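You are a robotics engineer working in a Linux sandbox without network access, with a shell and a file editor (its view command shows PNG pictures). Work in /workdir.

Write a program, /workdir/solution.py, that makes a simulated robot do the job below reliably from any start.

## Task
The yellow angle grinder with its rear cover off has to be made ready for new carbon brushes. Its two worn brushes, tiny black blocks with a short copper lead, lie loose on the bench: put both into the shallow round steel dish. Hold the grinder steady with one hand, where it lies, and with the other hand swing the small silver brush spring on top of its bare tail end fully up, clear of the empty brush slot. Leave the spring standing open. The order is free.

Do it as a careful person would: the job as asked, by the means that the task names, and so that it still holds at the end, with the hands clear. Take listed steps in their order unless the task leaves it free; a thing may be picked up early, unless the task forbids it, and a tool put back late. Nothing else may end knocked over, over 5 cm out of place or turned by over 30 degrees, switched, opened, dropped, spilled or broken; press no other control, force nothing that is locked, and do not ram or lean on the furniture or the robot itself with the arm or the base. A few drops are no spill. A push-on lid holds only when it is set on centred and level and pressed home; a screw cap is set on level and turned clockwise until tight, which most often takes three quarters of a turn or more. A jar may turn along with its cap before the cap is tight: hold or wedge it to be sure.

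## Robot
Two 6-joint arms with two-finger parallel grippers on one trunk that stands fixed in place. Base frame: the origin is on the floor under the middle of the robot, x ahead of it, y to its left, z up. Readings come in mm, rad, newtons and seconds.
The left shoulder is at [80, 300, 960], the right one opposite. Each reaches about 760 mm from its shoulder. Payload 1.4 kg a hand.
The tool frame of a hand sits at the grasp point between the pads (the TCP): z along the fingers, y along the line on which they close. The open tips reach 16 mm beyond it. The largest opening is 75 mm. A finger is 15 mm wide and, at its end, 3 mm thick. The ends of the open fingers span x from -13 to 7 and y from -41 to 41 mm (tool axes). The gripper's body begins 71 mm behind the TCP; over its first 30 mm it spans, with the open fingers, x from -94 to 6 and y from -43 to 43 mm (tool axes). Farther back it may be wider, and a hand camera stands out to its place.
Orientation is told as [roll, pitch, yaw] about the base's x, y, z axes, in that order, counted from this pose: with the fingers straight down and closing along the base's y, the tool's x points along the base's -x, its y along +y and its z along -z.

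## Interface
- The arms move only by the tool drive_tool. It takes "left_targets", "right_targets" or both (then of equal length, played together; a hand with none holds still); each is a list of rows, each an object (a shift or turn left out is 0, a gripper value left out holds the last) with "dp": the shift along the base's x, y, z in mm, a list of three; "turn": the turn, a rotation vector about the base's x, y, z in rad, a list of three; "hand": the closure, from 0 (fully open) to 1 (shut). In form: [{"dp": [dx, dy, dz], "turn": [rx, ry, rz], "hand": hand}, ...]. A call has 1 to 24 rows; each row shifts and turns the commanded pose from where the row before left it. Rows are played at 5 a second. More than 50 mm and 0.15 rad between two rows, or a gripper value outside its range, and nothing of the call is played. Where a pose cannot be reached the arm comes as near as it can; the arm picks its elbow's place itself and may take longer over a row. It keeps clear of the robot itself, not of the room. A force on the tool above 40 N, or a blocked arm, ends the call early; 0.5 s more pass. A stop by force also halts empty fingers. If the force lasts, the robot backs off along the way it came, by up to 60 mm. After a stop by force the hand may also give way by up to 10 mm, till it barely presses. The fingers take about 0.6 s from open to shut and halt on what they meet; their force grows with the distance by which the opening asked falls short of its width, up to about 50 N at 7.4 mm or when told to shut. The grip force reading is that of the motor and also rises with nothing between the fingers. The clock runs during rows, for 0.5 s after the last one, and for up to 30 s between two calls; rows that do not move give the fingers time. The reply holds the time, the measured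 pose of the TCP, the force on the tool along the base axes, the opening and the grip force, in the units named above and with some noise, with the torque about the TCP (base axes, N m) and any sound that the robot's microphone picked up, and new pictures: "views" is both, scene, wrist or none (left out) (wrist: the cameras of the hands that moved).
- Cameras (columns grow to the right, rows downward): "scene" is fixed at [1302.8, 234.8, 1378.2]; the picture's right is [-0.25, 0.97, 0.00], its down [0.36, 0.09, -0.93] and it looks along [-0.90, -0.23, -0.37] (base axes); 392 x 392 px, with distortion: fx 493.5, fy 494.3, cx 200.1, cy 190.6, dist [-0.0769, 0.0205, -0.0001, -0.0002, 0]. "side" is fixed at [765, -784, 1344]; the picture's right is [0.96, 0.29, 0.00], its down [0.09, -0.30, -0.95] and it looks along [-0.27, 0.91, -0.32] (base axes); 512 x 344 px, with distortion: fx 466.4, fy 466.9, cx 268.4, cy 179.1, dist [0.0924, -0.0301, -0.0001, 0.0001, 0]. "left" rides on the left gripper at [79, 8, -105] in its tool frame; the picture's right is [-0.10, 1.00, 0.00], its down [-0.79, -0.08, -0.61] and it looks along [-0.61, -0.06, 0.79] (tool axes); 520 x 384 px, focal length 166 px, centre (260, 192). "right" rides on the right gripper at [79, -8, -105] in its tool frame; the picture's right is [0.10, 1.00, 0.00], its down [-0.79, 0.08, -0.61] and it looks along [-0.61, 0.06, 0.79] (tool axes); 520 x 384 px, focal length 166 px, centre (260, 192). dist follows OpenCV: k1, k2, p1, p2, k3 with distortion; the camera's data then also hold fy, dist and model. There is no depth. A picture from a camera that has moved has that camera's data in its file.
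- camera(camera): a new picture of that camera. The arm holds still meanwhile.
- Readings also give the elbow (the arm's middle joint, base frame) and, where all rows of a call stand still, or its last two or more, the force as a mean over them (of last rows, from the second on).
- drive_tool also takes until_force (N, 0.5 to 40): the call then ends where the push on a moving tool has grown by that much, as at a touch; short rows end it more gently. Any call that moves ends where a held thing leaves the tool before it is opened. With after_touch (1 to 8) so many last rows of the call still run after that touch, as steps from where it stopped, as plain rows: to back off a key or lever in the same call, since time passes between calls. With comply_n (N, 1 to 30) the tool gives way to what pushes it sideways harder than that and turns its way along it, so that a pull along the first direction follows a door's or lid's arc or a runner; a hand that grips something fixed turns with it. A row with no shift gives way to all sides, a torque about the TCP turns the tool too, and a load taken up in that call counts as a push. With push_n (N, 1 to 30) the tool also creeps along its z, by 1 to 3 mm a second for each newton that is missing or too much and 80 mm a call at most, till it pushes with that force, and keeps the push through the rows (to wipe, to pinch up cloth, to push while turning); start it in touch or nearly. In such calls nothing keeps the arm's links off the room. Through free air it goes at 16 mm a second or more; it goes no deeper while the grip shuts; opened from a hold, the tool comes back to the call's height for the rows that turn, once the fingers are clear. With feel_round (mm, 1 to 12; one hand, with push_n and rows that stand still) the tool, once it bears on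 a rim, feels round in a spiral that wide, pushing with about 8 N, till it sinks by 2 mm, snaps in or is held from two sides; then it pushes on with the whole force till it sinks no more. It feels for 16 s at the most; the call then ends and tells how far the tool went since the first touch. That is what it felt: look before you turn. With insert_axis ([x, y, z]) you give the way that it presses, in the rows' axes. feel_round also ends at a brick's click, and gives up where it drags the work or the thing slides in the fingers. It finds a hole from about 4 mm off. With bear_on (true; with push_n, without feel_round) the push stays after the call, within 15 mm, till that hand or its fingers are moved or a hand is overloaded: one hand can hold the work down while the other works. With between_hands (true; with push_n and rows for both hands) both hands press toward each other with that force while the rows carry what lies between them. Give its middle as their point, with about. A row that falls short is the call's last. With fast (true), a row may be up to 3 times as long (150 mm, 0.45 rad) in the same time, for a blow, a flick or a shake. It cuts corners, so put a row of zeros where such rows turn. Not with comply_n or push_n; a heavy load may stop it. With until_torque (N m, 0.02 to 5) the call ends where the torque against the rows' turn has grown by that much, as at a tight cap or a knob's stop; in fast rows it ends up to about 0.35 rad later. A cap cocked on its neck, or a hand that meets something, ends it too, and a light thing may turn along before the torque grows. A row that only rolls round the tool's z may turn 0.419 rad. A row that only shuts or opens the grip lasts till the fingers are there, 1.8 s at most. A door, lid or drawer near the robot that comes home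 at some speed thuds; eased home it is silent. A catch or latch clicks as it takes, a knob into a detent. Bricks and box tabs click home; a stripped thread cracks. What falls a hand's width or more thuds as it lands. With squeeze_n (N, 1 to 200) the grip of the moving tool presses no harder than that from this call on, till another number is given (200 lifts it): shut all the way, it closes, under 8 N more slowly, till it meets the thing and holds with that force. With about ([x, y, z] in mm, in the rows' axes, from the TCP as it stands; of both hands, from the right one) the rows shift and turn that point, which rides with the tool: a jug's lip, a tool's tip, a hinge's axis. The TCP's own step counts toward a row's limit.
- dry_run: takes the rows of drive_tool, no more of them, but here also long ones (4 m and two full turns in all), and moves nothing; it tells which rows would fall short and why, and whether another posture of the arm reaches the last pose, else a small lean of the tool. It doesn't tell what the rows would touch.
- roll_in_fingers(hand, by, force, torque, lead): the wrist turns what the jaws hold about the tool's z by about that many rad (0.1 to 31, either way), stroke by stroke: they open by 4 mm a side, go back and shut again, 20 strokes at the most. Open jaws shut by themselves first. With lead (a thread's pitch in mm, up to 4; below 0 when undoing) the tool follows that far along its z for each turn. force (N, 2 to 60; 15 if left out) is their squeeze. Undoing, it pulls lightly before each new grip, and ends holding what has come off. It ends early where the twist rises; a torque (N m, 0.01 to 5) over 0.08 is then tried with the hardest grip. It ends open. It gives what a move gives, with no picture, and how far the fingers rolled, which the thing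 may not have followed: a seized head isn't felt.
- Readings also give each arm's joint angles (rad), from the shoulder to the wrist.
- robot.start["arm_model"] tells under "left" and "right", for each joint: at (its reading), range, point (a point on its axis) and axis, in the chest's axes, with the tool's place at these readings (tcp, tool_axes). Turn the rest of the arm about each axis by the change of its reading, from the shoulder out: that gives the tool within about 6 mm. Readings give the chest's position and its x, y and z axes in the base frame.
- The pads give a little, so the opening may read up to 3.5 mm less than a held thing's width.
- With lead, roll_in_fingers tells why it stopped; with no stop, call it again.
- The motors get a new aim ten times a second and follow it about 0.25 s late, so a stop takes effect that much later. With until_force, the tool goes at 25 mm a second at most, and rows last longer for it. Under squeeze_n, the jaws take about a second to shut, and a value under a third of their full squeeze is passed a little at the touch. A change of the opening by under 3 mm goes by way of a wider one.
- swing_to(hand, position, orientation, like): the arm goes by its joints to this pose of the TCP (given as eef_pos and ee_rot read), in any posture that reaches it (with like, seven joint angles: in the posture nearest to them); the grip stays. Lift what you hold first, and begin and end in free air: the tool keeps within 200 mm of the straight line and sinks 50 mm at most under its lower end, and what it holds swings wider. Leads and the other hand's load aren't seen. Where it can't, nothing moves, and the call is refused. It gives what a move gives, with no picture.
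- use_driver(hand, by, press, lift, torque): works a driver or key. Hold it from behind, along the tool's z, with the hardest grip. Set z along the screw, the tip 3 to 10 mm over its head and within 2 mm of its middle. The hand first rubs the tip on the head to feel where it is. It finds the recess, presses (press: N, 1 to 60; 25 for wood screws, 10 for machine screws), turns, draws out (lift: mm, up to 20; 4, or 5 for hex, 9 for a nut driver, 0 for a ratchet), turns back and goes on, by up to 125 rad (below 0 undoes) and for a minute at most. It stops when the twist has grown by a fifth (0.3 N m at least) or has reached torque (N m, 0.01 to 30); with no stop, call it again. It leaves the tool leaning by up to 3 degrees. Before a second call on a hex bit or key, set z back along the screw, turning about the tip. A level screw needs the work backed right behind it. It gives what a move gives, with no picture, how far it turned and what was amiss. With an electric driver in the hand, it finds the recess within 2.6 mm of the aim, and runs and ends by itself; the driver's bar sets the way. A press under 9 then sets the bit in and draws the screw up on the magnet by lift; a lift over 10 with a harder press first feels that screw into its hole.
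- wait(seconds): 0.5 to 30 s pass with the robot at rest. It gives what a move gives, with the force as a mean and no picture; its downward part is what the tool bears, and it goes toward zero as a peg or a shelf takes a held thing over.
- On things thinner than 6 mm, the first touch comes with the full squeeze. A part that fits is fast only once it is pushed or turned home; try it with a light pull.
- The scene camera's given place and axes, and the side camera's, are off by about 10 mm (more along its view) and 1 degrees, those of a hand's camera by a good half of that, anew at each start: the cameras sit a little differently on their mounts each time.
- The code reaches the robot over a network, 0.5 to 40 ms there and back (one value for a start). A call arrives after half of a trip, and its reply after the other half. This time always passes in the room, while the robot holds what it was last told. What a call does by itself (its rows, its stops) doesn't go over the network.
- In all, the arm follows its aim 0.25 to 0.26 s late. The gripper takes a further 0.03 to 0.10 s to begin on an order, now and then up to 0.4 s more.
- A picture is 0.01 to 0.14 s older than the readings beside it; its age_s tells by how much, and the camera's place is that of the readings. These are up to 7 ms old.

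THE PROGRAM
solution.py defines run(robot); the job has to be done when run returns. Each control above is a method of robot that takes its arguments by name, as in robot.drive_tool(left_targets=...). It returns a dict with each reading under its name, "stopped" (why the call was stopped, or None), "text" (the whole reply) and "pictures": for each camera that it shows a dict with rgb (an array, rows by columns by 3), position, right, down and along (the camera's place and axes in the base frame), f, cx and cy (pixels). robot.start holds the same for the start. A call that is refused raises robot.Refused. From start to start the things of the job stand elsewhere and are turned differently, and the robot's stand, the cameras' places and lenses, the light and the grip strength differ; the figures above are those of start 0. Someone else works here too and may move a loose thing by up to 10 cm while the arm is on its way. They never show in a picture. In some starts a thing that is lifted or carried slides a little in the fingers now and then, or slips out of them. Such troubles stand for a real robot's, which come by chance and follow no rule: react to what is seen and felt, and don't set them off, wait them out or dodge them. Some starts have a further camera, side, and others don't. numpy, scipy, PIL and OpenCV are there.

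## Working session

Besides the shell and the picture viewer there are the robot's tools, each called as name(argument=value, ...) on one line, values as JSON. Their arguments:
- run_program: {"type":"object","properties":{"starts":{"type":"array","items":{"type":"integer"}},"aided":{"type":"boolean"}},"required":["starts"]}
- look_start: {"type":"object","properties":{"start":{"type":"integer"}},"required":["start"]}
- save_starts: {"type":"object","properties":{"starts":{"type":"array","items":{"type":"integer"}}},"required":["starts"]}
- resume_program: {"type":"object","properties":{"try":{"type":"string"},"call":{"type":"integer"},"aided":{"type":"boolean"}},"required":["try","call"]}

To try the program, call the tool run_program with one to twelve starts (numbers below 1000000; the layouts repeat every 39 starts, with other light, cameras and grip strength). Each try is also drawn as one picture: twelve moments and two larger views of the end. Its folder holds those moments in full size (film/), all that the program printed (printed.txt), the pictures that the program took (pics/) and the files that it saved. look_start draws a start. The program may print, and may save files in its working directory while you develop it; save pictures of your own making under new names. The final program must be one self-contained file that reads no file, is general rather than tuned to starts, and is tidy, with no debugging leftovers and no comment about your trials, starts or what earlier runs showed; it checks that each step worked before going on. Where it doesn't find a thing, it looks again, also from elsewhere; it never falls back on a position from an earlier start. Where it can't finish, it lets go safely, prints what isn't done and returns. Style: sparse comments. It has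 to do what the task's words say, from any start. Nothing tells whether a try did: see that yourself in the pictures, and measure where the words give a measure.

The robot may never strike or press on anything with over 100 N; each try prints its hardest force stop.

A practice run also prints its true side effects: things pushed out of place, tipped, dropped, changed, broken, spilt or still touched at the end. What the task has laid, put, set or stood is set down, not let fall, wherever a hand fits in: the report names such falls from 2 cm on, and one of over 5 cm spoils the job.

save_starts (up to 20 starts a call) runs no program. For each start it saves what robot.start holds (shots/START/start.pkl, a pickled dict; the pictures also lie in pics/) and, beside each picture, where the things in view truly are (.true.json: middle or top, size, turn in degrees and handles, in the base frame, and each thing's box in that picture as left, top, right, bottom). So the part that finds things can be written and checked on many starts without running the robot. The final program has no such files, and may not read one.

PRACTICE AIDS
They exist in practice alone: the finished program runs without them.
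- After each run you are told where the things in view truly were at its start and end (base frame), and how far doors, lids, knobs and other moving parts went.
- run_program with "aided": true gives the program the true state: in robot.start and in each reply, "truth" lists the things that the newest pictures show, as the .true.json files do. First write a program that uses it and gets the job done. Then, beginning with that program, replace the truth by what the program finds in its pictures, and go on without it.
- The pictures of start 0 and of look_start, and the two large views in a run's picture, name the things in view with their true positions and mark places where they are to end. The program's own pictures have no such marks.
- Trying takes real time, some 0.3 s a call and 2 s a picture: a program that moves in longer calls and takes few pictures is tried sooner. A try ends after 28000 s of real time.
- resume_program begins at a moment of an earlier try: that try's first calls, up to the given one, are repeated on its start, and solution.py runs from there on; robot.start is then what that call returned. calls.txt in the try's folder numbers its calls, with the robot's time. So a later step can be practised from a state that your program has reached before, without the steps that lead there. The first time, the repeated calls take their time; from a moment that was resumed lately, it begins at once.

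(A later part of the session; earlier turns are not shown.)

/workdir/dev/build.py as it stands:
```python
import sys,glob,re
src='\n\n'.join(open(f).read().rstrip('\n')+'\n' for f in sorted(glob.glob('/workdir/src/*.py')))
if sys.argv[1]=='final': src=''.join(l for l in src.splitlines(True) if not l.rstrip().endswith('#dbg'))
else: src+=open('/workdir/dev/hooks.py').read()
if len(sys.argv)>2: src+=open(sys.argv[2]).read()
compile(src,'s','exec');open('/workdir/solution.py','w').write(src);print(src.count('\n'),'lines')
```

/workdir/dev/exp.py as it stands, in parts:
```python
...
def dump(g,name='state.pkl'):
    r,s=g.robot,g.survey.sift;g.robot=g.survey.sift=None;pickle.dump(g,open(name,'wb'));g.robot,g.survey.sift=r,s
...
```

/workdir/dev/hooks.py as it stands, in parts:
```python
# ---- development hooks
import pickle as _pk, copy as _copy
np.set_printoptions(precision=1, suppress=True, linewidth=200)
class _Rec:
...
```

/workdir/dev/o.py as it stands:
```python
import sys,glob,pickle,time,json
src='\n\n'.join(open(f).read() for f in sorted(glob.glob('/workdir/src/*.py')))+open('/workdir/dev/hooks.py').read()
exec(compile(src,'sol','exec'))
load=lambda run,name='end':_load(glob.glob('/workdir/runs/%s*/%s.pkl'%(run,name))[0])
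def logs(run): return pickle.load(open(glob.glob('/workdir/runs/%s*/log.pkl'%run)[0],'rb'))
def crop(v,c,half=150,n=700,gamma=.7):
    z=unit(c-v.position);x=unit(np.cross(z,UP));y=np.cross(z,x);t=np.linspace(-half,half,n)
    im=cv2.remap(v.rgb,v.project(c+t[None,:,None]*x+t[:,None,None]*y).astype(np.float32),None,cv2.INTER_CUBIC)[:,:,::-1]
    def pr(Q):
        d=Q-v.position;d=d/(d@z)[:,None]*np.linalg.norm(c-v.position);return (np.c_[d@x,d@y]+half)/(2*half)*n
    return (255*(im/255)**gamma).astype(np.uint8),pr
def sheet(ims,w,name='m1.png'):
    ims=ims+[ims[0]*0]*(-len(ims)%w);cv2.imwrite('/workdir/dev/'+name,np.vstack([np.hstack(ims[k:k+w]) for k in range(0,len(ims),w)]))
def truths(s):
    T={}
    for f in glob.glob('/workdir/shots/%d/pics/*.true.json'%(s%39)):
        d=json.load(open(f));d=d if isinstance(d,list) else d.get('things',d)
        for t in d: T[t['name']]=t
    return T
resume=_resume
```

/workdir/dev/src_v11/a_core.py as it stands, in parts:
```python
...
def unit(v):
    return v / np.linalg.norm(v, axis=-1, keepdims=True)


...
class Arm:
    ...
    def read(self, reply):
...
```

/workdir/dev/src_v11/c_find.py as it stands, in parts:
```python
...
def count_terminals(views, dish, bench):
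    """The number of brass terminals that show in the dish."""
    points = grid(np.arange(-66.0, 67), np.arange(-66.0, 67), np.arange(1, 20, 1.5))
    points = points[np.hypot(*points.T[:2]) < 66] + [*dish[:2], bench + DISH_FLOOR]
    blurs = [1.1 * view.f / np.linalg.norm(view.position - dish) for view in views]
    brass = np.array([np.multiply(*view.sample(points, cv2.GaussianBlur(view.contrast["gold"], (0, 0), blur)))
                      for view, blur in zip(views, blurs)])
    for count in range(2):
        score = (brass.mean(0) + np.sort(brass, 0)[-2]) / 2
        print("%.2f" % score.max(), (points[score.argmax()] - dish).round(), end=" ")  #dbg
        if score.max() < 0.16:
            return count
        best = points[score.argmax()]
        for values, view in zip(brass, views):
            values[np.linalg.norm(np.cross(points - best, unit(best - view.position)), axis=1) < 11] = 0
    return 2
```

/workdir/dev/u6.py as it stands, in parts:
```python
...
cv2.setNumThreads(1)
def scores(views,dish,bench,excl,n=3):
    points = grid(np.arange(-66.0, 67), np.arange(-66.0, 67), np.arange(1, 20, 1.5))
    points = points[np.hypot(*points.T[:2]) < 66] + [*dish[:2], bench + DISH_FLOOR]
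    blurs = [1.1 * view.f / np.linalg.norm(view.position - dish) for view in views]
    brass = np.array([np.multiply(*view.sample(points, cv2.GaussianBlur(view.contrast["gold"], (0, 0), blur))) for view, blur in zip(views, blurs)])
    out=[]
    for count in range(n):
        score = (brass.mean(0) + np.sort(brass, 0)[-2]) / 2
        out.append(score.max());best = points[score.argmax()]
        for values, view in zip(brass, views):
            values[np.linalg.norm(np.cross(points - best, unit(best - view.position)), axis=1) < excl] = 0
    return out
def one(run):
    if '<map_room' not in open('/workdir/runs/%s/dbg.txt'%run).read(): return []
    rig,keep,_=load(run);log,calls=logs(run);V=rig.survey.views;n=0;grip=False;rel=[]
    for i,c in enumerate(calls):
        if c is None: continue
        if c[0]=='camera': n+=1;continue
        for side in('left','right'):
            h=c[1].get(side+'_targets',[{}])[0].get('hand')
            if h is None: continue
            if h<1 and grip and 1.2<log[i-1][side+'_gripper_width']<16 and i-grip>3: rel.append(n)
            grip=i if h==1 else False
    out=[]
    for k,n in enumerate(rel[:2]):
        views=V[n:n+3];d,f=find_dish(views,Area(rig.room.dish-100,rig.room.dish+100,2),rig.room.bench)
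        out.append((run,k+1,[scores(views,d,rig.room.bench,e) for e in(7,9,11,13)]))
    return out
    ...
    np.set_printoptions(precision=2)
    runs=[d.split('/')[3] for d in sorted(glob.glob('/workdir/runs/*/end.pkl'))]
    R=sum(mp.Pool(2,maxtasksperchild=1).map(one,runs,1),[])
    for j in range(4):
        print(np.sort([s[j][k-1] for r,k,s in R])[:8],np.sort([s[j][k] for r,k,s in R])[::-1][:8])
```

```bash
cd /workdir && python - <<'E'
s=open('dev/u6.py').read()
s=s.replace("def scores(views,dish,bench,excl,n=3):","def scores(views,dish,bench,excl,keepf=0,n=3):")
s=s.replace("""            values[np.linalg.norm(np.cross(points - best, unit(best - view.position)), axis=1) < excl] = 0""",
"""            near=np.linalg.norm(np.cross(points - best, unit(best - view.position)), axis=1) < excl
            values[near] = values[near].clip(max=keepf)""")
s=s.replace("[scores(views,d,rig.room.bench,e) for e in(7,9,11,13)]","[scores(views,d,rig.room.bench,*e) for e in VAR]")
s=s.replace("def one(run)","VAR=[(11,0),(8,0),(6,0),(11,.1),(9,.1),(7,.1),(9,.06),(7,.06)]\ndef one(run)")
s=s.replace("for j in range(4):\n        print(","pickle.dump(R,open('/workdir/dev/u14.pkl','wb'));print(len(R))\n    for j in range(len(VAR)):\n        print(VAR[j],")
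s=s.replace("glob.glob('/workdir/runs/*/end.pkl')","glob.glob('/workdir/runs/0[6-9]*/end.pkl')+glob.glob('/workdir/runs/1*/end.pkl')")
open('dev/u14.py','w').write("import pickle\n"+s)
E
time python dev/u14.py 2>&1 | tail -12
```

```text
110
(11, 0) [0.08 0.13 0.14 0.2  0.21 0.21 0.22 0.22] [0.13 0.13 0.1  0.09 0.09 0.09 0.08 0.08]
(8, 0) [0.13 0.14 0.2  0.21 0.21 0.22 0.22 0.23] [0.18 0.14 0.13 0.13 0.13 0.13 0.12 0.11]
(6, 0) [0.13 0.14 0.2  0.21 0.21 0.22 0.22 0.23] [0.28 0.2  0.2  0.18 0.18 0.17 0.17 0.16]
(11, 0.1) [0.13 0.14 0.16 0.2  0.21 0.21 0.22 0.22] [0.13 0.13 0.1  0.1  0.1  0.1  0.1  0.1 ]
(9, 0.1) [0.13 0.14 0.16 0.2  0.21 0.21 0.22 0.22] [0.17 0.14 0.13 0.13 0.11 0.11 0.11 0.11]
(7, 0.1) [0.13 0.14 0.2  0.21 0.21 0.22 0.22 0.23] [0.18 0.17 0.16 0.14 0.14 0.14 0.14 0.13]
(9, 0.06) [0.13 0.13 0.14 0.2  0.21 0.21 0.22 0.22] [0.16 0.13 0.13 0.13 0.11 0.1  0.1  0.09]
(7, 0.06) [0.13 0.14 0.2  0.21 0.21 0.22 0.22 0.23] [0.18 0.17 0.16 0.14 0.14 0.14 0.13 0.13]
real	2m29.121s
user	4m29.476s
sys	0m22.859s
```

```bash
cd /workdir && sed -i 's/unit(best - view.position)), axis=1) < 11\] = 0/unit(best - view.position)), axis=1) < 8] = 0/' src/c_find.py && grep -n "axis=1) < 8\] = 0" src/c_find.py && python dev/build.py dev
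```

```text
257:            values[np.linalg.norm(np.cross(points - best, unit(best - view.position)), axis=1) < 8] = 0
1797 lines
```

run_program(starts=[384,385,386,387,390,391,392,393])

```text
start 384: the program ran to its end; ended at 503 s after 335 calls; force stops 0; side effects: none; picture: runs/101_start384/film.png
truly, at the start (base frame, mm): worn carbon brush middle [687.0, -147.0, 927.0], turned -93.0 degrees; steel parts dish middle [665.0, 30.0, 941.0], turned -90.0 degrees; used carbon brush middle [650.0, -126.0, 927.0], turned -90.0 degrees; angle grinder middle [531.0, 132.0, 959.0], turned 0.0 degrees; guard clamp lever middle [509.0, 271.0, 955.0], turned to -0.0 degrees (shut 0.0, open 70.0); solder spool middle [509.0, 392.0, 938.0], turned -90.0 degrees; rear cover middle [530.0, -291.0, 950.0], turned 1.0 degrees; worn grinding disc middle [530.0, 248.0, 938.0], turned -90.0 degrees; disc guard middle [540.0, 219.0, 940.0], turned to -0.0 degrees (shut -40.0, open 40.0); spindle lock button middle [520.0, 207.0, 1002.0], slid to -0.0 (shut 0.0, open 4.0); cross-head screwdriver middle [519.0, -113.0, 928.0], turned -66.0 degrees; grinder switch middle [565.0, 121.0, 963.0], slid to -0.0 (shut 0.0, open 12.0); grinder cord middle [629.0, -381.0, 929.0]; tape measure middle [635.0, 381.0, 937.0], turned -87.0 degrees; side handle middle [464.0, 610.0, 941.0], turned 172.0 degrees; soldering gun middle [587.0, 607.0, 936.0], turned -103.0 degrees
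truly, at the end (base frame, mm): worn carbon brush middle [687.0, 18.0, 941.0], turned -72.0 degrees; steel parts dish middle [665.0, 30.0, 941.0], turned -90.0 degrees; used carbon brush middle [672.0, 44.0, 937.0], turned 16.0 degrees; angle grinder middle [531.0, 132.0, 959.0], turned 1.0 degrees; spindle lock button middle [520.0, 207.0, 1002.0], slid to -0.0 (shut 0.0, open 4.0); guard clamp lever middle [509.0, 271.0, 955.0], turned to -0.0 degrees (shut 0.0, open 70.0); rear cover middle [530.0, -290.0, 950.0], turned 2.0 degrees; worn grinding disc middle [530.0, 248.0, 938.0], turned -90.0 degrees; solder spool middle [509.0, 392.0, 938.0], turned -90.0 degrees; disc guard middle [540.0, 219.0, 940.0], turned to -0.0 degrees (shut -40.0, open 40.0); cross-head screwdriver middle [519.0, -112.0, 928.0], turned -67.0 degrees; tape lock slider middle [599.0, 384.0, 937.0], slid to 0.0 (shut 0.0, open 6.0); tape hook middle [603.0, 398.0, 937.0], slid to -0.0 (shut 0.0, open 48.0); grinder switch middle [566.0, 121.0, 963.0], slid to -0.0 (shut 0.0, open 12.0); tape measure middle [635.0, 381.0, 937.0], turned -87.0 degrees; grinder cord middle [629.0, -380.0, 928.0]
truly, parts that move: guard clamp lever turns from 0 (shut) to 70 (open) degrees: -0 at the start, -0 to -0 on the way, -0 at the end; disc guard turns from -40 (shut) to 40 (open) degrees: -0 at the start, -0 to -0 on the way, -0 at the end; spindle lock button slides from 0 (shut) to 4 (open) mm: -0 at the start, -0 to -0 on the way, -0 at the end; grinder switch slides from 0 (shut) to 12 (open) mm: -0 at the start, -0 to -0 on the way, -0 at the end; tape lock slider slides from 0 (shut) to 6 (open) mm: 0 at the start, 0 to 0 on the way, 0 at the end; brush box flap turns from 0 (shut) to 130 (open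) degrees: -0 at the start, -0 to -0 on the way, -0 at the end; spare switch rocker turns from -10 (shut) to 10 (open) degrees: -10 at the start, -10 to -10 on the way, -10 at the end; upper brush spring turns from 0 (shut) to 80 (open) degrees: 0 at the start, 0 to 80 on the way, 80 at the end
drags 0 leads 3 pinches 2 shut 6.8 6.3 releases 2 hold 56.7 pushes 24 17 watch 6 5 78 80

start 385: the program ran to its end; ended at 374 s after 265 calls; force stops 0; side effects: none; picture: runs/101_start385/film.png
truly, at the start (base frame, mm): worn carbon brush middle [723.0, -206.0, 927.0], turned -64.0 degrees; steel parts dish middle [669.0, -60.0, 941.0], turned -178.0 degrees; used carbon brush middle [650.0, -226.0, 927.0], turned -90.0 degrees; angle grinder middle [531.0, 32.0, 959.0], turned 0.0 degrees; solder spool middle [509.0, 292.0, 938.0], turned -90.0 degrees; cross-head screwdriver middle [519.0, -213.0, 928.0], turned -66.0 degrees; rear cover middle [530.0, -391.0, 950.0], turned 1.0 degrees; guard clamp lever middle [509.0, 171.0, 955.0], turned to -0.0 degrees (shut 0.0, open 70.0); side handle middle [464.0, 510.0, 941.0], turned 172.0 degrees; worn grinding disc middle [530.0, 148.0, 938.0], turned -90.0 degrees; soldering gun middle [587.0, 507.0, 936.0], turned -103.0 degrees; disc guard middle [540.0, 119.0, 940.0], turned to -0.0 degrees (shut -40.0, open 40.0); spindle lock button middle [520.0, 107.0, 1002.0], slid to -0.0 (shut 0.0, open 4.0); tape measure middle [635.0, 281.0, 937.0], turned -87.0 degrees; cover screw middle [519.0, -558.0, 923.0], turned -140.0 degrees; grinder cord middle [629.0, -481.0, 929.0]
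truly, at the end (base frame, mm): worn carbon brush middle [689.0, -21.0, 937.0], turned -80.0 degrees; steel parts dish middle [669.0, -60.0, 941.0], turned -178.0 degrees; used carbon brush middle [669.0, -31.0, 939.0], turned 91.0 degrees; angle grinder middle [532.0, 33.0, 959.0], turned 1.0 degrees; solder spool middle [509.0, 292.0, 938.0], turned -90.0 degrees; rear cover middle [530.0, -389.0, 950.0], turned 3.0 degrees; cross-head screwdriver middle [519.0, -212.0, 928.0], turned -67.0 degrees; guard clamp lever middle [508.0, 171.0, 955.0], turned to -0.0 degrees (shut 0.0, open 70.0); spindle lock button middle [519.0, 107.0, 1002.0], slid to -0.0 (shut 0.0, open 4.0); tape lock slider middle [599.0, 284.0, 937.0], slid to 0.0 (shut 0.0, open 6.0); tape hook middle [603.0, 298.0, 937.0], slid to -0.0 (shut 0.0, open 48.0); soldering gun middle [587.0, 507.0, 936.0], turned -103.0 degrees; worn grinding disc middle [529.0, 148.0, 938.0], turned -89.0 degrees; side handle middle [464.0, 510.0, 941.0], turned 172.0 degrees; tape measure middle [635.0, 281.0, 937.0], turned -87.0 degrees; disc guard middle [539.0, 119.0, 940.0], turned to -0.0 degrees (shut -40.0, open 40.0)
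truly, parts that move: guard clamp lever turns from 0 (shut) to 70 (open) degrees: -0 at the start, -0 to -0 on the way, -0 at the end; disc guard turns from -40 (shut) to 40 (open) degrees: -0 at the start, -0 to -0 on the way, -0 at the end; spindle lock button slides from 0 (shut) to 4 (open) mm: -0 at the start, -0 to -0 on the way, -0 at the end; grinder switch slides from 0 (shut) to 12 (open) mm: -0 at the start, -0 to -0 on the way, -0 at the end; tape lock slider slides from 0 (shut) to 6 (open) mm: 0 at the start, 0 to 0 on the way, 0 at the end; tape hook slides from 0 (shut) to 48 (open) mm: -0 at the start, -0 to -0 on the way, -0 at the end; spare switch rocker turns from -10 (shut) to 10 (open) degrees: -10 at the start, -10 to -10 on the way, -10 at the end; brush box flap turns from 0 (shut) to 130 (open) degrees: -0 at the start, -0 to -0 on the way, -0 at the end
drags 0 leads 2 pinches 2 shut 6.6 6.2 releases 2 hold 56.4 pushes 17 watch 4 85 79

start 386: the program ran to its end; ended at 437 s after 305 calls; force stops 0; side effects: none; picture: runs/101_start386/film.png
truly, at the start (base frame, mm): worn carbon brush middle [609.0, -118.0, 927.0], turned -129.0 degrees; steel parts dish middle [678.0, 42.0, 941.0], turned -166.0 degrees; used carbon brush middle [650.0, -126.0, 927.0], turned -90.0 degrees; angle grinder middle [531.0, 132.0, 959.0], turned 0.0 degrees; guard clamp lever middle [509.0, 271.0, 955.0], turned to -0.0 degrees (shut 0.0, open 70.0); solder spool middle [509.0, 392.0, 938.0], turned -90.0 degrees; rear cover middle [530.0, -291.0, 950.0], turned 1.0 degrees; worn grinding disc middle [530.0, 248.0, 938.0], turned -90.0 degrees; disc guard middle [540.0, 219.0, 940.0], turned to -0.0 degrees (shut -40.0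, open 40.0); spindle lock button middle [520.0, 207.0, 1002.0], slid to -0.0 (shut 0.0, open 4.0); cover screw middle [519.0, -458.0, 923.0], turned -140.0 degrees; cross-head screwdriver middle [519.0, -113.0, 928.0], turned -66.0 degrees; grinder switch middle [565.0, 121.0, 963.0], slid to -0.0 (shut 0.0, open 12.0); grinder cord middle [629.0, -381.0, 929.0]; tape measure middle [635.0, 381.0, 937.0], turned -87.0 degrees; side handle middle [464.0, 610.0, 941.0], turned 172.0 degrees
truly, at the end (base frame, mm): worn carbon brush middle [690.0, 7.0, 937.0], turned 143.0 degrees; steel parts dish middle [678.0, 42.0, 941.0], turned -166.0 degrees; used carbon brush middle [688.0, 50.0, 941.0], turned -120.0 degrees; angle grinder middle [531.0, 132.0, 959.0], turned 1.0 degrees; spindle lock button middle [520.0, 207.0, 1002.0], slid to -0.0 (shut 0.0, open 4.0); guard clamp lever middle [509.0, 271.0, 955.0], turned to -0.0 degrees (shut 0.0, open 70.0); rear cover middle [530.0, -291.0, 950.0], turned 1.0 degrees; worn grinding disc middle [530.0, 248.0, 938.0], turned -90.0 degrees; solder spool middle [509.0, 392.0, 938.0], turned -90.0 degrees; disc guard middle [540.0, 219.0, 940.0], turned to -0.0 degrees (shut -40.0, open 40.0); cross-head screwdriver middle [519.0, -113.0, 928.0], turned -66.0 degrees; tape lock slider middle [599.0, 384.0, 937.0], slid to 0.0 (shut 0.0, open 6.0); tape hook middle [603.0, 398.0, 937.0], slid to -0.0 (shut 0.0, open 48.0); grinder switch middle [566.0, 121.0, 963.0], slid to -0.0 (shut 0.0, open 12.0); tape measure middle [635.0, 381.0, 937.0], turned -87.0 degrees; grinder cord middle [629.0, -381.0, 929.0]
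truly, parts that move: guard clamp lever turns from 0 (shut) to 70 (open) degrees: -0 at the start, -0 to -0 on the way, -0 at the end; disc guard turns from -40 (shut) to 40 (open) degrees: -0 at the start, -0 to -0 on the way, -0 at the end; spindle lock button slides from 0 (shut) to 4 (open) mm: -0 at the start, -0 to -0 on the way, -0 at the end; grinder switch slides from 0 (shut) to 12 (open) mm: -0 at the start, -0 to -0 on the way, -0 at the end; tape lock slider slides from 0 (shut) to 6 (open) mm: 0 at the start, 0 to 0 on the way, 0 at the end; tape hook slides from 0 (shut) to 48 (open) mm: -0 at the start, -0 to -0 on the way, -0 at the end; brush box flap turns from 0 (shut) to 130 (open) degrees: -0 at the start, -0 to -0 on the way, -0 at the end; spare switch rocker turns from -10 (shut) to 10 (open) degrees: -10 at the start, -10 to -10 on the way, -10 at the end
drags 0 leads 3 pinches 2 shut 4.6 4.1 releases 2 hold 55.9 pushes 23 watch 6 81 80

start 387: the program ran to its end; ended at 441 s after 303 calls; force stops 0; side effects: none; picture: runs/101_start387/film.png
truly, at the start (base frame, mm): worn carbon brush middle [648.0, -143.0, 927.0], turned 155.0 degrees; steel parts dish middle [685.0, -11.0, 941.0], turned -78.0 degrees; used carbon brush middle [650.0, -176.0, 927.0], turned -90.0 degrees; angle grinder middle [531.0, 82.0, 959.0], turned 0.0 degrees; solder spool middle [509.0, 342.0, 938.0], turned -90.0 degrees; rear cover middle [530.0, -341.0, 950.0], turned 1.0 degrees; cross-head screwdriver middle [519.0, -163.0, 928.0], turned -66.0 degrees; worn grinding disc middle [530.0, 198.0, 938.0], turned -90.0 degrees; disc guard middle [540.0, 169.0, 940.0], turned to -0.0 degrees (shut -40.0, open 40.0); spindle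 lock button middle [520.0, 157.0, 1002.0], slid to -0.0 (shut 0.0, open 4.0); cover screw middle [519.0, -508.0, 923.0], turned -140.0 degrees; side handle middle [464.0, 560.0, 941.0], turned 172.0 degrees; soldering gun middle [587.0, 557.0, 936.0], turned -103.0 degrees; tape measure middle [635.0, 331.0, 937.0], turned -87.0 degrees; grinder cord middle [629.0, -431.0, 929.0]; grinder switch middle [565.0, 71.0, 963.0], slid to -0.0 (shut 0.0, open 12.0)
truly, at the end (base frame, mm): worn carbon brush middle [710.0, 12.0, 939.0], turned -115.0 degrees; steel parts dish middle [685.0, -11.0, 941.0], turned -78.0 degrees; used carbon brush middle [682.0, -3.0, 941.0], turned -80.0 degrees; angle grinder middle [531.0, 82.0, 959.0], turned 1.0 degrees; rear cover middle [530.0, -340.0, 950.0], turned 2.0 degrees; guard clamp lever middle [509.0, 221.0, 955.0], turned to -0.0 degrees (shut 0.0, open 70.0); solder spool middle [509.0, 342.0, 938.0], turned -90.0 degrees; spindle lock button middle [520.0, 157.0, 1002.0], slid to -0.0 (shut 0.0, open 4.0); cross-head screwdriver middle [519.0, -162.0, 928.0], turned -67.0 degrees; worn grinding disc middle [530.0, 197.0, 938.0], turned -89.0 degrees; disc guard middle [540.0, 169.0, 940.0], turned to -0.0 degrees (shut -40.0, open 40.0); tape lock slider middle [599.0, 334.0, 937.0], slid to 0.0 (shut 0.0, open 6.0); tape hook middle [603.0, 348.0, 937.0], slid to -0.0 (shut 0.0, open 48.0); tape measure middle [635.0, 331.0, 937.0], turned -87.0 degrees; soldering gun middle [587.0, 557.0, 936.0], turned -103.0 degrees; cover screw middle [519.0, -508.0, 923.0], turned -140.0 degrees
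truly, parts that move: disc guard turns from -40 (shut) to 40 (open) degrees: -0 at the start, -0 to -0 on the way, -0 at the end; spindle lock button slides from 0 (shut) to 4 (open) mm: -0 at the start, -0 to -0 on the way, -0 at the end; grinder switch slides from 0 (shut) to 12 (open) mm: -0 at the start, -0 to -0 on the way, -0 at the end; guard clamp lever turns from 0 (shut) to 70 (open) degrees: -0 at the start, -0 to -0 on the way, -0 at the end; tape lock slider slides from 0 (shut) to 6 (open) mm: 0 at the start, 0 to 0 on the way, 0 at the end; tape hook slides from 0 (shut) to 48 (open) mm: -0 at the start, -0 to -0 on the way, -0 at the end; spare switch rocker turns from -10 (shut) to 10 (open) degrees: -10 at the start, -10 to -10 on the way, -10 at the end; brush box flap turns from 0 (shut) to 130 (open) degrees: -0 at the start, -0 to -0 on the way, -0 at the end
drags 0 leads 3 pinches 2 shut 6.9 4.2 releases 2 hold 56.1 pushes 22 watch 3 79 80

start 390: the program ran to its end; ended at 430 s after 288 calls; force stops 0; side effects: none; picture: runs/101_start390/film.png
truly, at the start (base frame, mm): worn carbon brush middle [617.0, -169.0, 927.0], turned 168.0 degrees; steel parts dish middle [701.0, 9.0, 941.0], turned -1.0 degrees; used carbon brush middle [650.0, -126.0, 927.0], turned -90.0 degrees; angle grinder middle [531.0, 132.0, 959.0], turned 0.0 degrees; solder spool middle [509.0, 392.0, 938.0], turned -90.0 degrees; rear cover middle [530.0, -291.0, 950.0], turned 1.0 degrees; worn grinding disc middle [530.0, 248.0, 938.0], turned -90.0 degrees; disc guard middle [540.0, 219.0, 940.0], turned to -0.0 degrees (shut -40.0, open 40.0); spindle lock button middle [520.0, 207.0, 1002.0], slid to -0.0 (shut 0.0, open 4.0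); cover screw middle [519.0, -458.0, 923.0], turned -140.0 degrees; cross-head screwdriver middle [519.0, -113.0, 928.0], turned -66.0 degrees; grinder switch middle [565.0, 121.0, 963.0], slid to -0.0 (shut 0.0, open 12.0); grinder cord middle [629.0, -381.0, 929.0]; tape measure middle [635.0, 381.0, 937.0], turned -87.0 degrees; side handle middle [464.0, 610.0, 941.0], turned 172.0 degrees; soldering gun middle [587.0, 607.0, 936.0], turned -103.0 degrees
truly, at the end (base frame, mm): worn carbon brush middle [709.0, -9.0, 941.0], turned -98.0 degrees; steel parts dish middle [701.0, 9.0, 941.0], turned -1.0 degrees; used carbon brush middle [714.0, 16.0, 941.0], turned -128.0 degrees; angle grinder middle [531.0, 132.0, 959.0], turned 0.0 degrees; spindle lock button middle [520.0, 207.0, 1002.0], slid to -0.0 (shut 0.0, open 4.0); guard clamp lever middle [510.0, 271.0, 955.0], turned to -0.0 degrees (shut 0.0, open 70.0); rear cover middle [530.0, -290.0, 950.0], turned 2.0 degrees; worn grinding disc middle [530.0, 247.0, 938.0], turned -90.0 degrees; solder spool middle [509.0, 392.0, 938.0], turned -90.0 degrees; disc guard middle [540.0, 218.0, 940.0], turned to 0.0 degrees (shut -40.0, open 40.0); cross-head screwdriver middle [519.0, -112.0, 928.0], turned -67.0 degrees; tape lock slider middle [599.0, 384.0, 937.0], slid to 0.0 (shut 0.0, open 6.0); cover screw middle [519.0, -458.0, 923.0], turned -140.0 degrees; tape hook middle [603.0, 398.0, 937.0], slid to -0.0 (shut 0.0, open 48.0); grinder switch middle [566.0, 121.0, 963.0], slid to -0.0 (shut 0.0, open 12.0); grinder cord middle [629.0, -380.0, 928.0]
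truly, parts that move: disc guard turns from -40 (shut) to 40 (open) degrees: -0 at the start, -0 to -0 on the way, 0 at the end; spindle lock button slides from 0 (shut) to 4 (open) mm: -0 at the start, -0 to -0 on the way, -0 at the end; grinder switch slides from 0 (shut) to 12 (open) mm: -0 at the start, -0 to -0 on the way, -0 at the end; guard clamp lever turns from 0 (shut) to 70 (open) degrees: -0 at the start, -0 to -0 on the way, -0 at the end; tape lock slider slides from 0 (shut) to 6 (open) mm: 0 at the start, 0 to 0 on the way, 0 at the end; tape hook slides from 0 (shut) to 48 (open) mm: -0 at the start, -0 to -0 on the way, -0 at the end; brush box flap turns from 0 (shut) to 130 (open) degrees: -0 at the start, -0 to -0 on the way, -0 at the end; spare switch rocker turns from -10 (shut) to 10 (open) degrees: -10 at the start, -10 to -10 on the way, -10 at the end
drags 0 leads 2 pinches 2 shut 4.3 5.1 releases 2 hold 57.0 pushes 25 watch 11 80 79

start 391: the program ran to its end; ended at 465 s after 322 calls; force stops 0; side effects: none; picture: runs/101_start391/film.png
truly, at the start (base frame, mm): worn carbon brush middle [660.0, -75.0, 927.0], turned 63.0 degrees; steel parts dish middle [665.0, 30.0, 941.0], turned -90.0 degrees; used carbon brush middle [650.0, -126.0, 927.0], turned -90.0 degrees; angle grinder middle [531.0, 132.0, 959.0], turned 0.0 degrees; solder spool middle [509.0, 392.0, 938.0], turned -90.0 degrees; rear cover middle [530.0, -291.0, 950.0], turned 1.0 degrees; worn grinding disc middle [530.0, 248.0, 938.0], turned -90.0 degrees; disc guard middle [540.0, 219.0, 940.0], turned to -0.0 degrees (shut -40.0, open 40.0); spindle lock button middle [520.0, 207.0, 1002.0], slid to -0.0 (shut 0.0, open 4.0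); cover screw middle [519.0, -458.0, 923.0], turned -140.0 degrees; cross-head screwdriver middle [519.0, -113.0, 928.0], turned -66.0 degrees; grinder switch middle [565.0, 121.0, 963.0], slid to -0.0 (shut 0.0, open 12.0); grinder cord middle [629.0, -381.0, 929.0]; tape measure middle [635.0, 381.0, 937.0], turned -87.0 degrees; side handle middle [464.0, 610.0, 941.0], turned 172.0 degrees; soldering gun middle [587.0, 607.0, 936.0], turned -103.0 degrees
truly, at the end (base frame, mm): worn carbon brush middle [681.0, 17.0, 938.0], turned 15.0 degrees; steel parts dish middle [665.0, 30.0, 941.0], turned -90.0 degrees; used carbon brush middle [658.0, 44.0, 941.0], turned -106.0 degrees; angle grinder middle [531.0, 132.0, 959.0], turned 0.0 degrees; spindle lock button middle [520.0, 207.0, 1002.0], slid to -0.0 (shut 0.0, open 4.0); guard clamp lever middle [509.0, 271.0, 955.0], turned to -0.0 degrees (shut 0.0, open 70.0); rear cover middle [530.0, -290.0, 950.0], turned 2.0 degrees; worn grinding disc middle [530.0, 247.0, 938.0], turned -90.0 degrees; solder spool middle [509.0, 392.0, 938.0], turned -90.0 degrees; disc guard middle [540.0, 218.0, 940.0], turned to 0.0 degrees (shut -40.0, open 40.0); tape lock slider middle [599.0, 384.0, 937.0], slid to 0.0 (shut 0.0, open 6.0); cross-head screwdriver middle [519.0, -112.0, 928.0], turned -67.0 degrees; cover screw middle [519.0, -458.0, 923.0], turned -140.0 degrees; tape hook middle [603.0, 398.0, 937.0], slid to -0.0 (shut 0.0, open 48.0); grinder switch middle [565.0, 121.0, 963.0], slid to 0.0 (shut 0.0, open 12.0); tape measure middle [635.0, 381.0, 937.0], turned -87.0 degrees
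truly, parts that move: disc guard turns from -40 (shut) to 40 (open) degrees: -0 at the start, -0 to -0 on the way, 0 at the end; spindle lock button slides from 0 (shut) to 4 (open) mm: -0 at the start, -0 to -0 on the way, -0 at the end; grinder switch slides from 0 (shut) to 12 (open) mm: -0 at the start, -0 to -0 on the way, 0 at the end; guard clamp lever turns from 0 (shut) to 70 (open) degrees: -0 at the start, -0 to -0 on the way, -0 at the end; tape lock slider slides from 0 (shut) to 6 (open) mm: 0 at the start, 0 to 0 on the way, 0 at the end; tape hook slides from 0 (shut) to 48 (open) mm: -0 at the start, -0 to -0 on the way, -0 at the end; brush box flap turns from 0 (shut) to 130 (open) degrees: -0 at the start, -0 to -0 on the way, -0 at the end; spare switch rocker turns from -10 (shut) to 10 (open) degrees: -10 at the start, -10 to -10 on the way, -10 at the end
drags 0 leads 2 pinches 2 shut 6.4 4.3 releases 2 hold 55.9 pushes 15 19 watch 6 9 78 83

start 392: the program ran to its end; ended at 427 s after 290 calls; force stops 0; side effects: none; picture: runs/101_start392/film.png
truly, at the start (base frame, mm): worn carbon brush middle [628.0, -69.0, 927.0], turned -61.0 degrees; steel parts dish middle [677.0, 51.0, 941.0], turned -3.0 degrees; used carbon brush middle [650.0, -126.0, 927.0], turned -90.0 degrees; angle grinder middle [531.0, 132.0, 959.0], turned 0.0 degrees; guard clamp lever middle [509.0, 271.0, 955.0], turned to -0.0 degrees (shut 0.0, open 70.0); solder spool middle [509.0, 392.0, 938.0], turned -90.0 degrees; rear cover middle [530.0, -291.0, 950.0], turned 1.0 degrees; worn grinding disc middle [530.0, 248.0, 938.0], turned -90.0 degrees; disc guard middle [540.0, 219.0, 940.0], turned to -0.0 degrees (shut -40.0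, open 40.0); spindle lock button middle [520.0, 207.0, 1002.0], slid to -0.0 (shut 0.0, open 4.0); cover screw middle [519.0, -458.0, 923.0], turned -140.0 degrees; cross-head screwdriver middle [519.0, -113.0, 928.0], turned -66.0 degrees; tape lock slider middle [599.0, 384.0, 937.0], slid to 0.0 (shut 0.0, open 6.0); tape hook middle [603.0, 398.0, 937.0], slid to -0.0 (shut 0.0, open 48.0); grinder switch middle [565.0, 121.0, 963.0], slid to -0.0 (shut 0.0, open 12.0); grinder cord middle [629.0, -381.0, 929.0]
truly, at the end (base frame, mm): worn carbon brush middle [690.0, 16.0, 939.0], turned 42.0 degrees; steel parts dish middle [677.0, 51.0, 941.0], turned -2.0 degrees; used carbon brush middle [676.0, 56.0, 940.0], turned -69.0 degrees; angle grinder middle [531.0, 132.0, 959.0], turned 1.0 degrees; spindle lock button middle [520.0, 207.0, 1002.0], slid to -0.0 (shut 0.0, open 4.0); guard clamp lever middle [509.0, 271.0, 955.0], turned to -0.0 degrees (shut 0.0, open 70.0); rear cover middle [530.0, -290.0, 950.0], turned 2.0 degrees; worn grinding disc middle [530.0, 247.0, 938.0], turned -89.0 degrees; solder spool middle [509.0, 392.0, 938.0], turned -90.0 degrees; disc guard middle [540.0, 219.0, 940.0], turned to -0.0 degrees (shut -40.0, open 40.0); cross-head screwdriver middle [519.0, -112.0, 928.0], turned -67.0 degrees; tape lock slider middle [599.0, 384.0, 937.0], slid to 0.0 (shut 0.0, open 6.0); tape hook middle [603.0, 398.0, 937.0], slid to -0.0 (shut 0.0, open 48.0); grinder switch middle [566.0, 121.0, 963.0], slid to -0.0 (shut 0.0, open 12.0); grinder cord middle [629.0, -380.0, 928.0]; tape measure middle [635.0, 381.0, 937.0], turned -87.0 degrees
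truly, parts that move: guard clamp lever turns from 0 (shut) to 70 (open) degrees: -0 at the start, -0 to -0 on the way, -0 at the end; disc guard turns from -40 (shut) to 40 (open) degrees: -0 at the start, -0 to -0 on the way, -0 at the end; spindle lock button slides from 0 (shut) to 4 (open) mm: -0 at the start, -0 to -0 on the way, -0 at the end; tape lock slider slides from 0 (shut) to 6 (open) mm: 0 at the start, 0 to 0 on the way, 0 at the end; tape hook slides from 0 (shut) to 48 (open) mm: -0 at the start, -0 to -0 on the way, -0 at the end; grinder switch slides from 0 (shut) to 12 (open) mm: -0 at the start, -0 to -0 on the way, -0 at the end; brush box flap turns from 0 (shut) to 130 (open) degrees: -0 at the start, -0 to -0 on the way, -0 at the end; spare switch rocker turns from -10 (shut) to 10 (open) degrees: -10 at the start, -10 to -10 on the way, -10 at the end
drags 0 leads 2 pinches 2 shut 6.5 4.1 releases 2 hold 56.4 pushes 31 watch 9 79 79

start 393: the program ran to its end; ended at 389 s after 281 calls; force stops 0; side effects: none; picture: runs/101_start393/film.png
truly, at the start (base frame, mm): worn carbon brush middle [578.0, -139.0, 927.0], turned 78.0 degrees; steel parts dish middle [573.0, 33.0, 941.0], turned -172.0 degrees; used carbon brush middle [550.0, -126.0, 927.0], turned -90.0 degrees; angle grinder middle [431.0, 132.0, 959.0], turned 0.0 degrees; guard clamp lever middle [409.0, 271.0, 955.0], turned to -0.0 degrees (shut 0.0, open 70.0); spindle lock button middle [420.0, 207.0, 1002.0], slid to -0.0 (shut 0.0, open 4.0); worn grinding disc middle [430.0, 248.0, 938.0], turned -90.0 degrees; solder spool middle [409.0, 392.0, 938.0], turned -90.0 degrees; disc guard middle [440.0, 219.0, 940.0], turned to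 -0.0 degrees (shut -40.0, open 40.0); tape hook middle [503.0, 398.0, 937.0], slid to -0.0 (shut 0.0, open 48.0); grinder switch middle [465.0, 121.0, 963.0], slid to -0.0 (shut 0.0, open 12.0); tape measure middle [535.0, 381.0, 937.0], turned -87.0 degrees; rear cover middle [430.0, -291.0, 950.0], turned 1.0 degrees; soldering gun middle [487.0, 607.0, 936.0], turned -103.0 degrees; blue lead middle [590.0, 266.0, 921.0], turned -76.0 degrees; spare switch middle [595.0, 340.0, 927.0], turned -80.0 degrees
truly, at the end (base frame, mm): worn carbon brush middle [538.0, 27.0, 939.0], turned 59.0 degrees; steel parts dish middle [573.0, 33.0, 941.0], turned -172.0 degrees; used carbon brush middle [575.0, 34.0, 937.0], turned -148.0 degrees; angle grinder middle [431.0, 132.0, 959.0], turned 0.0 degrees; spindle lock button middle [420.0, 207.0, 1002.0], slid to -0.0 (shut 0.0, open 4.0); guard clamp lever middle [409.0, 271.0, 955.0], turned to -0.0 degrees (shut 0.0, open 70.0); rear cover middle [430.0, -291.0, 950.0], turned 1.0 degrees; worn grinding disc middle [430.0, 247.0, 938.0], turned -90.0 degrees; disc guard middle [440.0, 218.0, 940.0], turned to -0.0 degrees (shut -40.0, open 40.0); solder spool middle [409.0, 392.0, 938.0], turned -90.0 degrees; tape lock slider middle [499.0, 384.0, 937.0], slid to 0.0 (shut 0.0, open 6.0); tape hook middle [503.0, 398.0, 937.0], slid to -0.0 (shut 0.0, open 48.0); tape measure middle [535.0, 381.0, 937.0], turned -87.0 degrees; grinder cord middle [529.0, -381.0, 929.0]; grinder switch middle [465.0, 121.0, 963.0], slid to -0.0 (shut 0.0, open 12.0); cross-head screwdriver middle [419.0, -113.0, 928.0], turned -66.0 degrees
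truly, parts that move: guard clamp lever turns from 0 (shut) to 70 (open) degrees: -0 at the start, -0 to -0 on the way, -0 at the end; spindle lock button slides from 0 (shut) to 4 (open) mm: -0 at the start, -0 to -0 on the way, -0 at the end; disc guard turns from -40 (shut) to 40 (open) degrees: -0 at the start, -0 to -0 on the way, -0 at the end; tape hook slides from 0 (shut) to 48 (open) mm: -0 at the start, -0 to -0 on the way, -0 at the end; grinder switch slides from 0 (shut) to 12 (open) mm: -0 at the start, -0 to -0 on the way, -0 at the end; brush box flap turns from 0 (shut) to 130 (open) degrees: -0 at the start, -0 to -0 on the way, -0 at the end; spare switch rocker turns from -10 (shut) to 10 (open) degrees: -10 at the start, -10 to -10 on the way, -10 at the end; tape lock slider slides from 0 (shut) to 6 (open) mm: 0 at the start, 0 to 0 on the way, 0 at the end
drags 0 leads 2 pinches 2 shut 5.1 4.0 releases 2 hold 55.3 pushes 36 watch 5 81 81
```

```bash
cd /workdir && python dev/verf.py 101 >/dev/null; cat src/g_spring.py | grep -v '#dbg'
```

```text
# ---------------------------------------------------------------- the spring

def plan_hold(rig, arm, grinder):
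    """A pose of the open hand astride the gear head, with its camera toward the tail."""
    along, about = grid(np.arange(0, 0.75, 0.05), np.arange(-0.6, 0.61, 0.03)).T
    tilt = Rotation.from_euler("YX", np.c_[about, -along]).as_matrix()
    rotation = grinder_axes(grinder[3]) @ tilt @ attitude(np.pi / 2, 0)
    position = np.broadcast_to(on_grinder(grinder, [HEAD_GRIP])[0], (len(along), 3))
    margin = np.minimum(arm.inverse(position, rotation)[1], arm.inverse(position - 45 * rotation[..., 2], rotation)[1])
    gaps = np.minimum(*rig.clearances(arm, position, rotation, MAX_OPENING))[:, FINGER_SPHERES:].min(1)
    cost = np.abs(about) + 0.3 * np.abs(along - 0.4) - 2 * np.minimum(margin, 0.1)
    cost[(margin < 0.02) | (gaps < 8)] = np.inf
    if np.isinf(cost.min()):
        raise Failure("the gear head is out of reach")
    return position[0], rotation[cost.argmin()]


def sight_grinder(rig, arm):
    """The grinder's pose as this arm sees its body; it is sought anew if it is not where it was."""
    room = rig.room
    for distances, extent in (((110, 260), 55), ((200, 380), 120)):
        views = rig.inspect(arm, on_grinder(room.grinder, [[-5, 80, 0]])[0], 3, distances, extent, steepness=0.9)
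        if len(views) < 2:
            continue
        pose, fit = climb(lambda poses: body_score(views, poses, 2.5), room.grinder, [4, 4, 1, 0.04])
        if fit > 0.35 and np.linalg.norm(pose - room.grinder) < 12:
            return pose
        pose, fit = find_grinder(views, Area(room.grinder - 280, room.grinder + 280, 5), room.bench)
        if fit > 0.35:
            room.grinder = pose
            return pose
    raise Failure("the grinder is not to be seen")


def hold_grinder(rig, arm):
    """Grip the gear head where it lies."""
    for attempt in range(4):
        rig.drive(arm, [], opening=MAX_OPENING, rest=3)
        grinder = sight_grinder(rig, arm)
        position, rotation = plan_hold(rig, arm, grinder)
        above = position - 50 * rotation[:, 2]
        if not rig.travel(arm, arm.inverse(above, rotation)[0]):
            continue
        rig.settle(arm, above, np.zeros(3), 1.5)
        view = rig.look(arm)
        pose, fit = climb(lambda poses: body_score([view], poses, 4), grinder, [5, 5, 0, 0])
        if fit < 0.15 - 0.04 * attempt or np.linalg.norm(pose - grinder) > 7 + attempt:
            continue
        if rig.glide(arm, position, rotation) and rig.settle(arm, position, np.zeros(3), 2) < 8:
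            rig.drive(arm, [], opening=0, rest=7, squeeze_n=20)
            if holds_grinder(arm):
                return
        let_go(rig, arm)
    raise Failure("the gear head cannot be gripped")


def holds_grinder(arm):
    return 40 < arm.opening < MAX_OPENING - 4


def let_go(rig, arm):
    rig.drive(arm, [], opening=MAX_OPENING, rest=5)
    position, rotation = arm.pose()
    rig.glide(arm, position - 50 * rotation[:, 2], rotation)


def plan_push(rig, arm, grinder):
    """Tool axes that lay one fingertip's edge flat across the spring's way, and the middle of that edge."""
    bearing, lean, side = grid(np.arange(0.2, 0.7, 0.05), np.arange(0.1, 1.2, 0.05), [-1, 1]).T
    rotation = grinder_axes(grinder[3]) @ attitude(bearing, lean, side * np.pi / 2) @ turn([0, 0.09, 0])
    edge = np.outer(side, [0, -PUSH_OPENING / 2, 0]) + [0, 0, 14.8]
    cost = lean + 1.5 * bearing
    for point in on_grinder(grinder, [[-12, -10, 15], [12, -9, 0]]):
        position = point - np.einsum("nij,nj->ni", rotation, edge)
        q, margin = arm.inverse(position, rotation)
        gaps = np.minimum(*rig.clearances(arm, position, rotation, PUSH_OPENING))[:, FINGER_SPHERES:].min(1)
        cost[(margin < 0.04) | (q[:, 2] < 0.7) | (gaps < 6)] = np.inf
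    if np.isinf(cost.min()):
        raise Failure("the spring is out of reach")
    return rotation[cost.argmin()], edge[cost.argmin()]


def push_spring(rig, arm, angle, height, beyond):
    """Sweep a fingertip over the brush holder at this height, against the spring's tab."""
    room = rig.room
    rotation, edge = plan_push(rig, arm, room.grinder)

    def at(*point):
        return on_grinder(room.grinder, [point])[0]

    def approach(*point, **options):
        rig.glide(arm, at(*point) - rotation @ edge, rotation, **options)

    if not rig.travel(arm, arm.inverse(at(-10, -24, 22) - rotation @ edge, rotation)[0], opening=PUSH_OPENING):
        return False
    view = rig.look(arm)
    pose, fit = climb(lambda poses: tail_score([view], poses, TAIL_PATCHES), room.grinder, [2, 2, 0, 0], 7, 200)
    if fit < 0.55:
        return False
    room.grinder = pose

    level = height + FINGERTIP_THICKNESS * abs(rotation[2, 1])
    start, end = SPRING_LENGTH * np.cos(SPRING_SHUT + angle) - 4.5, PUSH_END + beyond
    approach(start, -10, 14)
    approach(start, -10, level + 1, step=4)
    rig.settle(arm, at(start, -10, level), edge)
    farthest, stalled, riding = -np.inf, 0, 0
    for _ in range(60):
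        x, y, z = (arm.locate(edge) - room.grinder[:3]) @ grinder_axes(room.grinder[3])
        riding = riding + 1 if z > level + 1.2 else 0
        if x > end or max(stalled, riding) > 6:
            break
        ahead = 0 if abs(z - level) > 1.2 else min(2, end + 1 - x)
        farthest, stalled = (x, 0) if x > farthest + 0.4 else (farthest, stalled + (ahead > 0))
        if not rig.nudge(arm, at(x + ahead, np.interp(x, [0, 6], [-9.7, -8.5]), level) - arm.locate(edge), edge):
            break
    approach(x - 1, y, 30)
    return True


def watch_spring(rig, arm):
    """Place the grinder by close looks at its tail; return the spring's angle, or 0 if that is unclear."""
    room, placed_well = rig.room, False
    for doubt in (4, 6, 9):
        views = rig.inspect(arm, on_grinder(room.grinder, [[-4, -8, 0]])[0], 3, (60, 200), 25, bias=(0, -0.4, 0.3))
        pose, fit = fit_tail(views, room.grinder, doubt) if len(views) > 1 else (room.grinder, 0)
        if fit < 0.7:
            room.grinder = sight_grinder(rig, arm)
            continue
        room.grinder, placed_well = pose, True
        angle, clarity = spring_angle(views, pose)
        if clarity > 0.2:
            return angle
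    if not placed_well:
        raise Failure("the brush holder is not to be seen")
    return 0


def swing_spring(rig, arm, holder):
    """Push from high up first, since a finger too low would catch on the holder."""
    angle, height, beyond = 0, 0.8, 0.0
    for _ in range(8):
        if not holds_grinder(holder):
            return
        pushed = push_spring(rig, arm, angle if angle > 0.3 else 0, height, beyond)
        before, angle = angle, watch_spring(rig, arm)
        if pushed and angle > SPRING_OPEN:
            return
        if pushed and angle - before < 0.3:
            height = max(height - 1.2, -3)
        elif pushed:
            height, beyond = height - 0.6, beyond + 1


def open_spring(rig):
    head = on_grinder(rig.room.grinder, [HEAD_GRIP])[0]
    arm = rig.take_arm(lambda a: a.reach(rig.room.grinder[:3]) - a.reach(head))
    holder = rig.other(arm)
    watch_spring(rig, arm)
    for _ in range(2):
        rig.park(arm)
        hold_grinder(rig, holder)
        try:
            swing_spring(rig, arm, holder)
        finally:
            let_go(rig, holder)
        rig.park(holder)
        if watch_spring(rig, arm) > SPRING_OPEN:
            return
    raise Failure("it does not follow the finger")
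```

View /workdir/dev/m1.png

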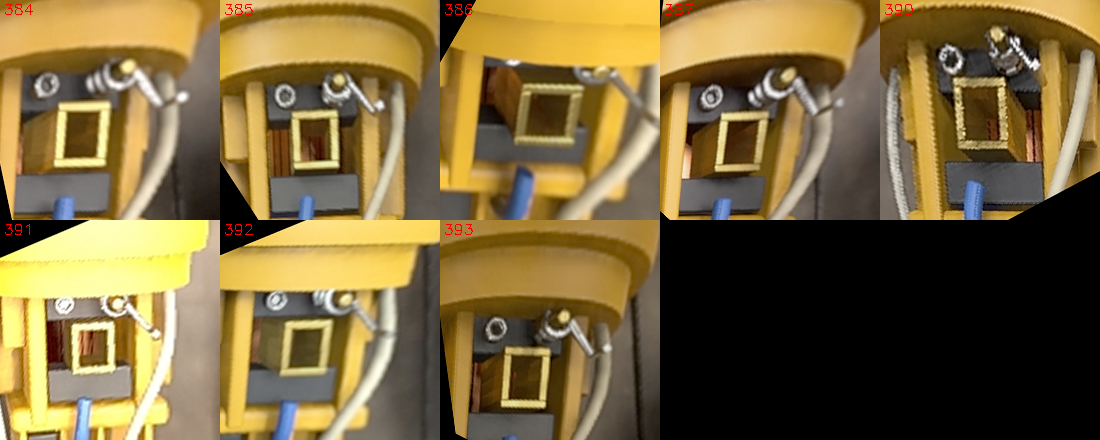

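```bash
cd /workdir && cp -r src dev/src_v12 && python dev/build.py final && cp solution.py dev/final_v12.py && (python -m pyflakes solution.py 2>&1 | head); awk 'length>135' solution.py | wc -l; awk 'length>120' solution.py | wc -l; grep -n "print(\|open(\|pickle\|MARK\|SNAP\|KEEP\|TRACE\|TRUTH\|truth\|dbg\|time\." solution.py; grep -n "#" solution.py | cut -c1-170; python - <<'E'
import ast,re,collections
s=open('/workdir/solution.py').read();t=ast.parse(s)
c=collections.Counter(re.findall(r'[A-Za-z_]\w*',s))
for n in ast.walk(t):
    if isinstance(n,(ast.FunctionDef,ast.ClassDef)) and c[n.name]<2: print('unused def',n.name)
    if isinstance(n,ast.Name) and isinstance(n.ctx,ast.Store) and c[n.id]<2: print('unused name',n.id,n.lineno)
    if isinstance(n,ast.Attribute) and isinstance(n.ctx,ast.Store) and len(re.findall(r'\.'+n.attr+r'\b',s))<2: print('unused attr',n.attr)
    if isinstance(n,ast.FunctionDef):
        st={x.id for x in ast.walk(n) if isinstance(x,ast.Name) and isinstance(x.ctx,ast.Store)}|{a.arg for a in n.args.args}
        ld={x.id for x in ast.walk(n) if isinstance(x,ast.Name) and isinstance(x.ctx,ast.Load)}
        if st-ld-{'_','self'}: print('unused local',n.name,st-ld-{'_','self'})
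    if isinstance(n,(ast.Import,ast.ImportFrom)):
        for a in n.names:
            if c[a.asname or a.name]<2: print('unused import',a.name)
E
```

```text
1668 lines
python3.13: No module named pyflakes
0
15
1666:            print("Not done: %s (%s)." % (undone, reason))
19:# Along a finger: z, half its thickness, and the x of its slanted edge.
26:# The lean at which the back of the lower finger lies level.
28:# The cost of a plan that cannot be carried out.
32:# First looks of the right hand, mirrored for the left: bearing, reach and height; swing, lean and roll.
38:# Weights of the log colours, and the limits of their sum.
41:# The brushes, from the middle of the terminal: the block's middle, its half size, and the course of the lead.
46:# The grinder's frame: the origin is the top of the spring's post, y runs toward the gear head.
54:# Patches on top of the tail: x from and to, y from and to, z, and how much red they show.
66:# ---------------------------------------------------------------- geometry
113:# -------------------------------------------------------------------- arms
148:        # Joint offsets, sag under gravity, shift and turn of the camera on its mount, shift of the hand.
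203:        # The larger the shift, the sooner a straightening arm becomes erratic.
255:# ------------------------------------------------- pictures and calibration
277:        # Red plastic would pass for copper and brass.
369:        # The errors cancel out at the fingertips where they start, and between the two arms' first joints.
470:        # Each feature is a direction from its first camera and an inverse depth.
521:# ---------------------------------------------------------------- the bench
623:# ------------------------------------------------------------ finding things
806:        # Other things have brass tabs too, but on a bulky body and with no copper lead.
811:        # From some sides the terminal glints white, so its colour is judged by the best picture.
820:        # Where a brush leans on something, only its terminal can be told from that thing.
880:# ------------------------------------------------------------ moving the arms
1083:# ----------------------------------------------------------- mapping the room
1135:# --------------------------------------------------------------- the brushes
1160:    # The terminal or the block has to lie well between the pads; a tilted hand gets at nothing that is low.
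1168:    # A finger that closes onto a far end of the brush first tips it over.
1237:    # The base joint sticks most, so the hand is lined up first and then advances without it.
1251:    # Pressed on hard or by the whole arm, the fingertip would topple the brush outward.
1267:    # A stretched arm jitters when it is corrected, so it advances in strokes that never turn back.
1442:        # Far out, a pinch that misses may push the brush out of reach.
1478:# ---------------------------------------------------------------- the spring
1650:# ------------------------------------------------------------------- the job
unused import least_squares
unused import minimize
unused def run
unused name SPRING_SWING 52
unused attr force
```

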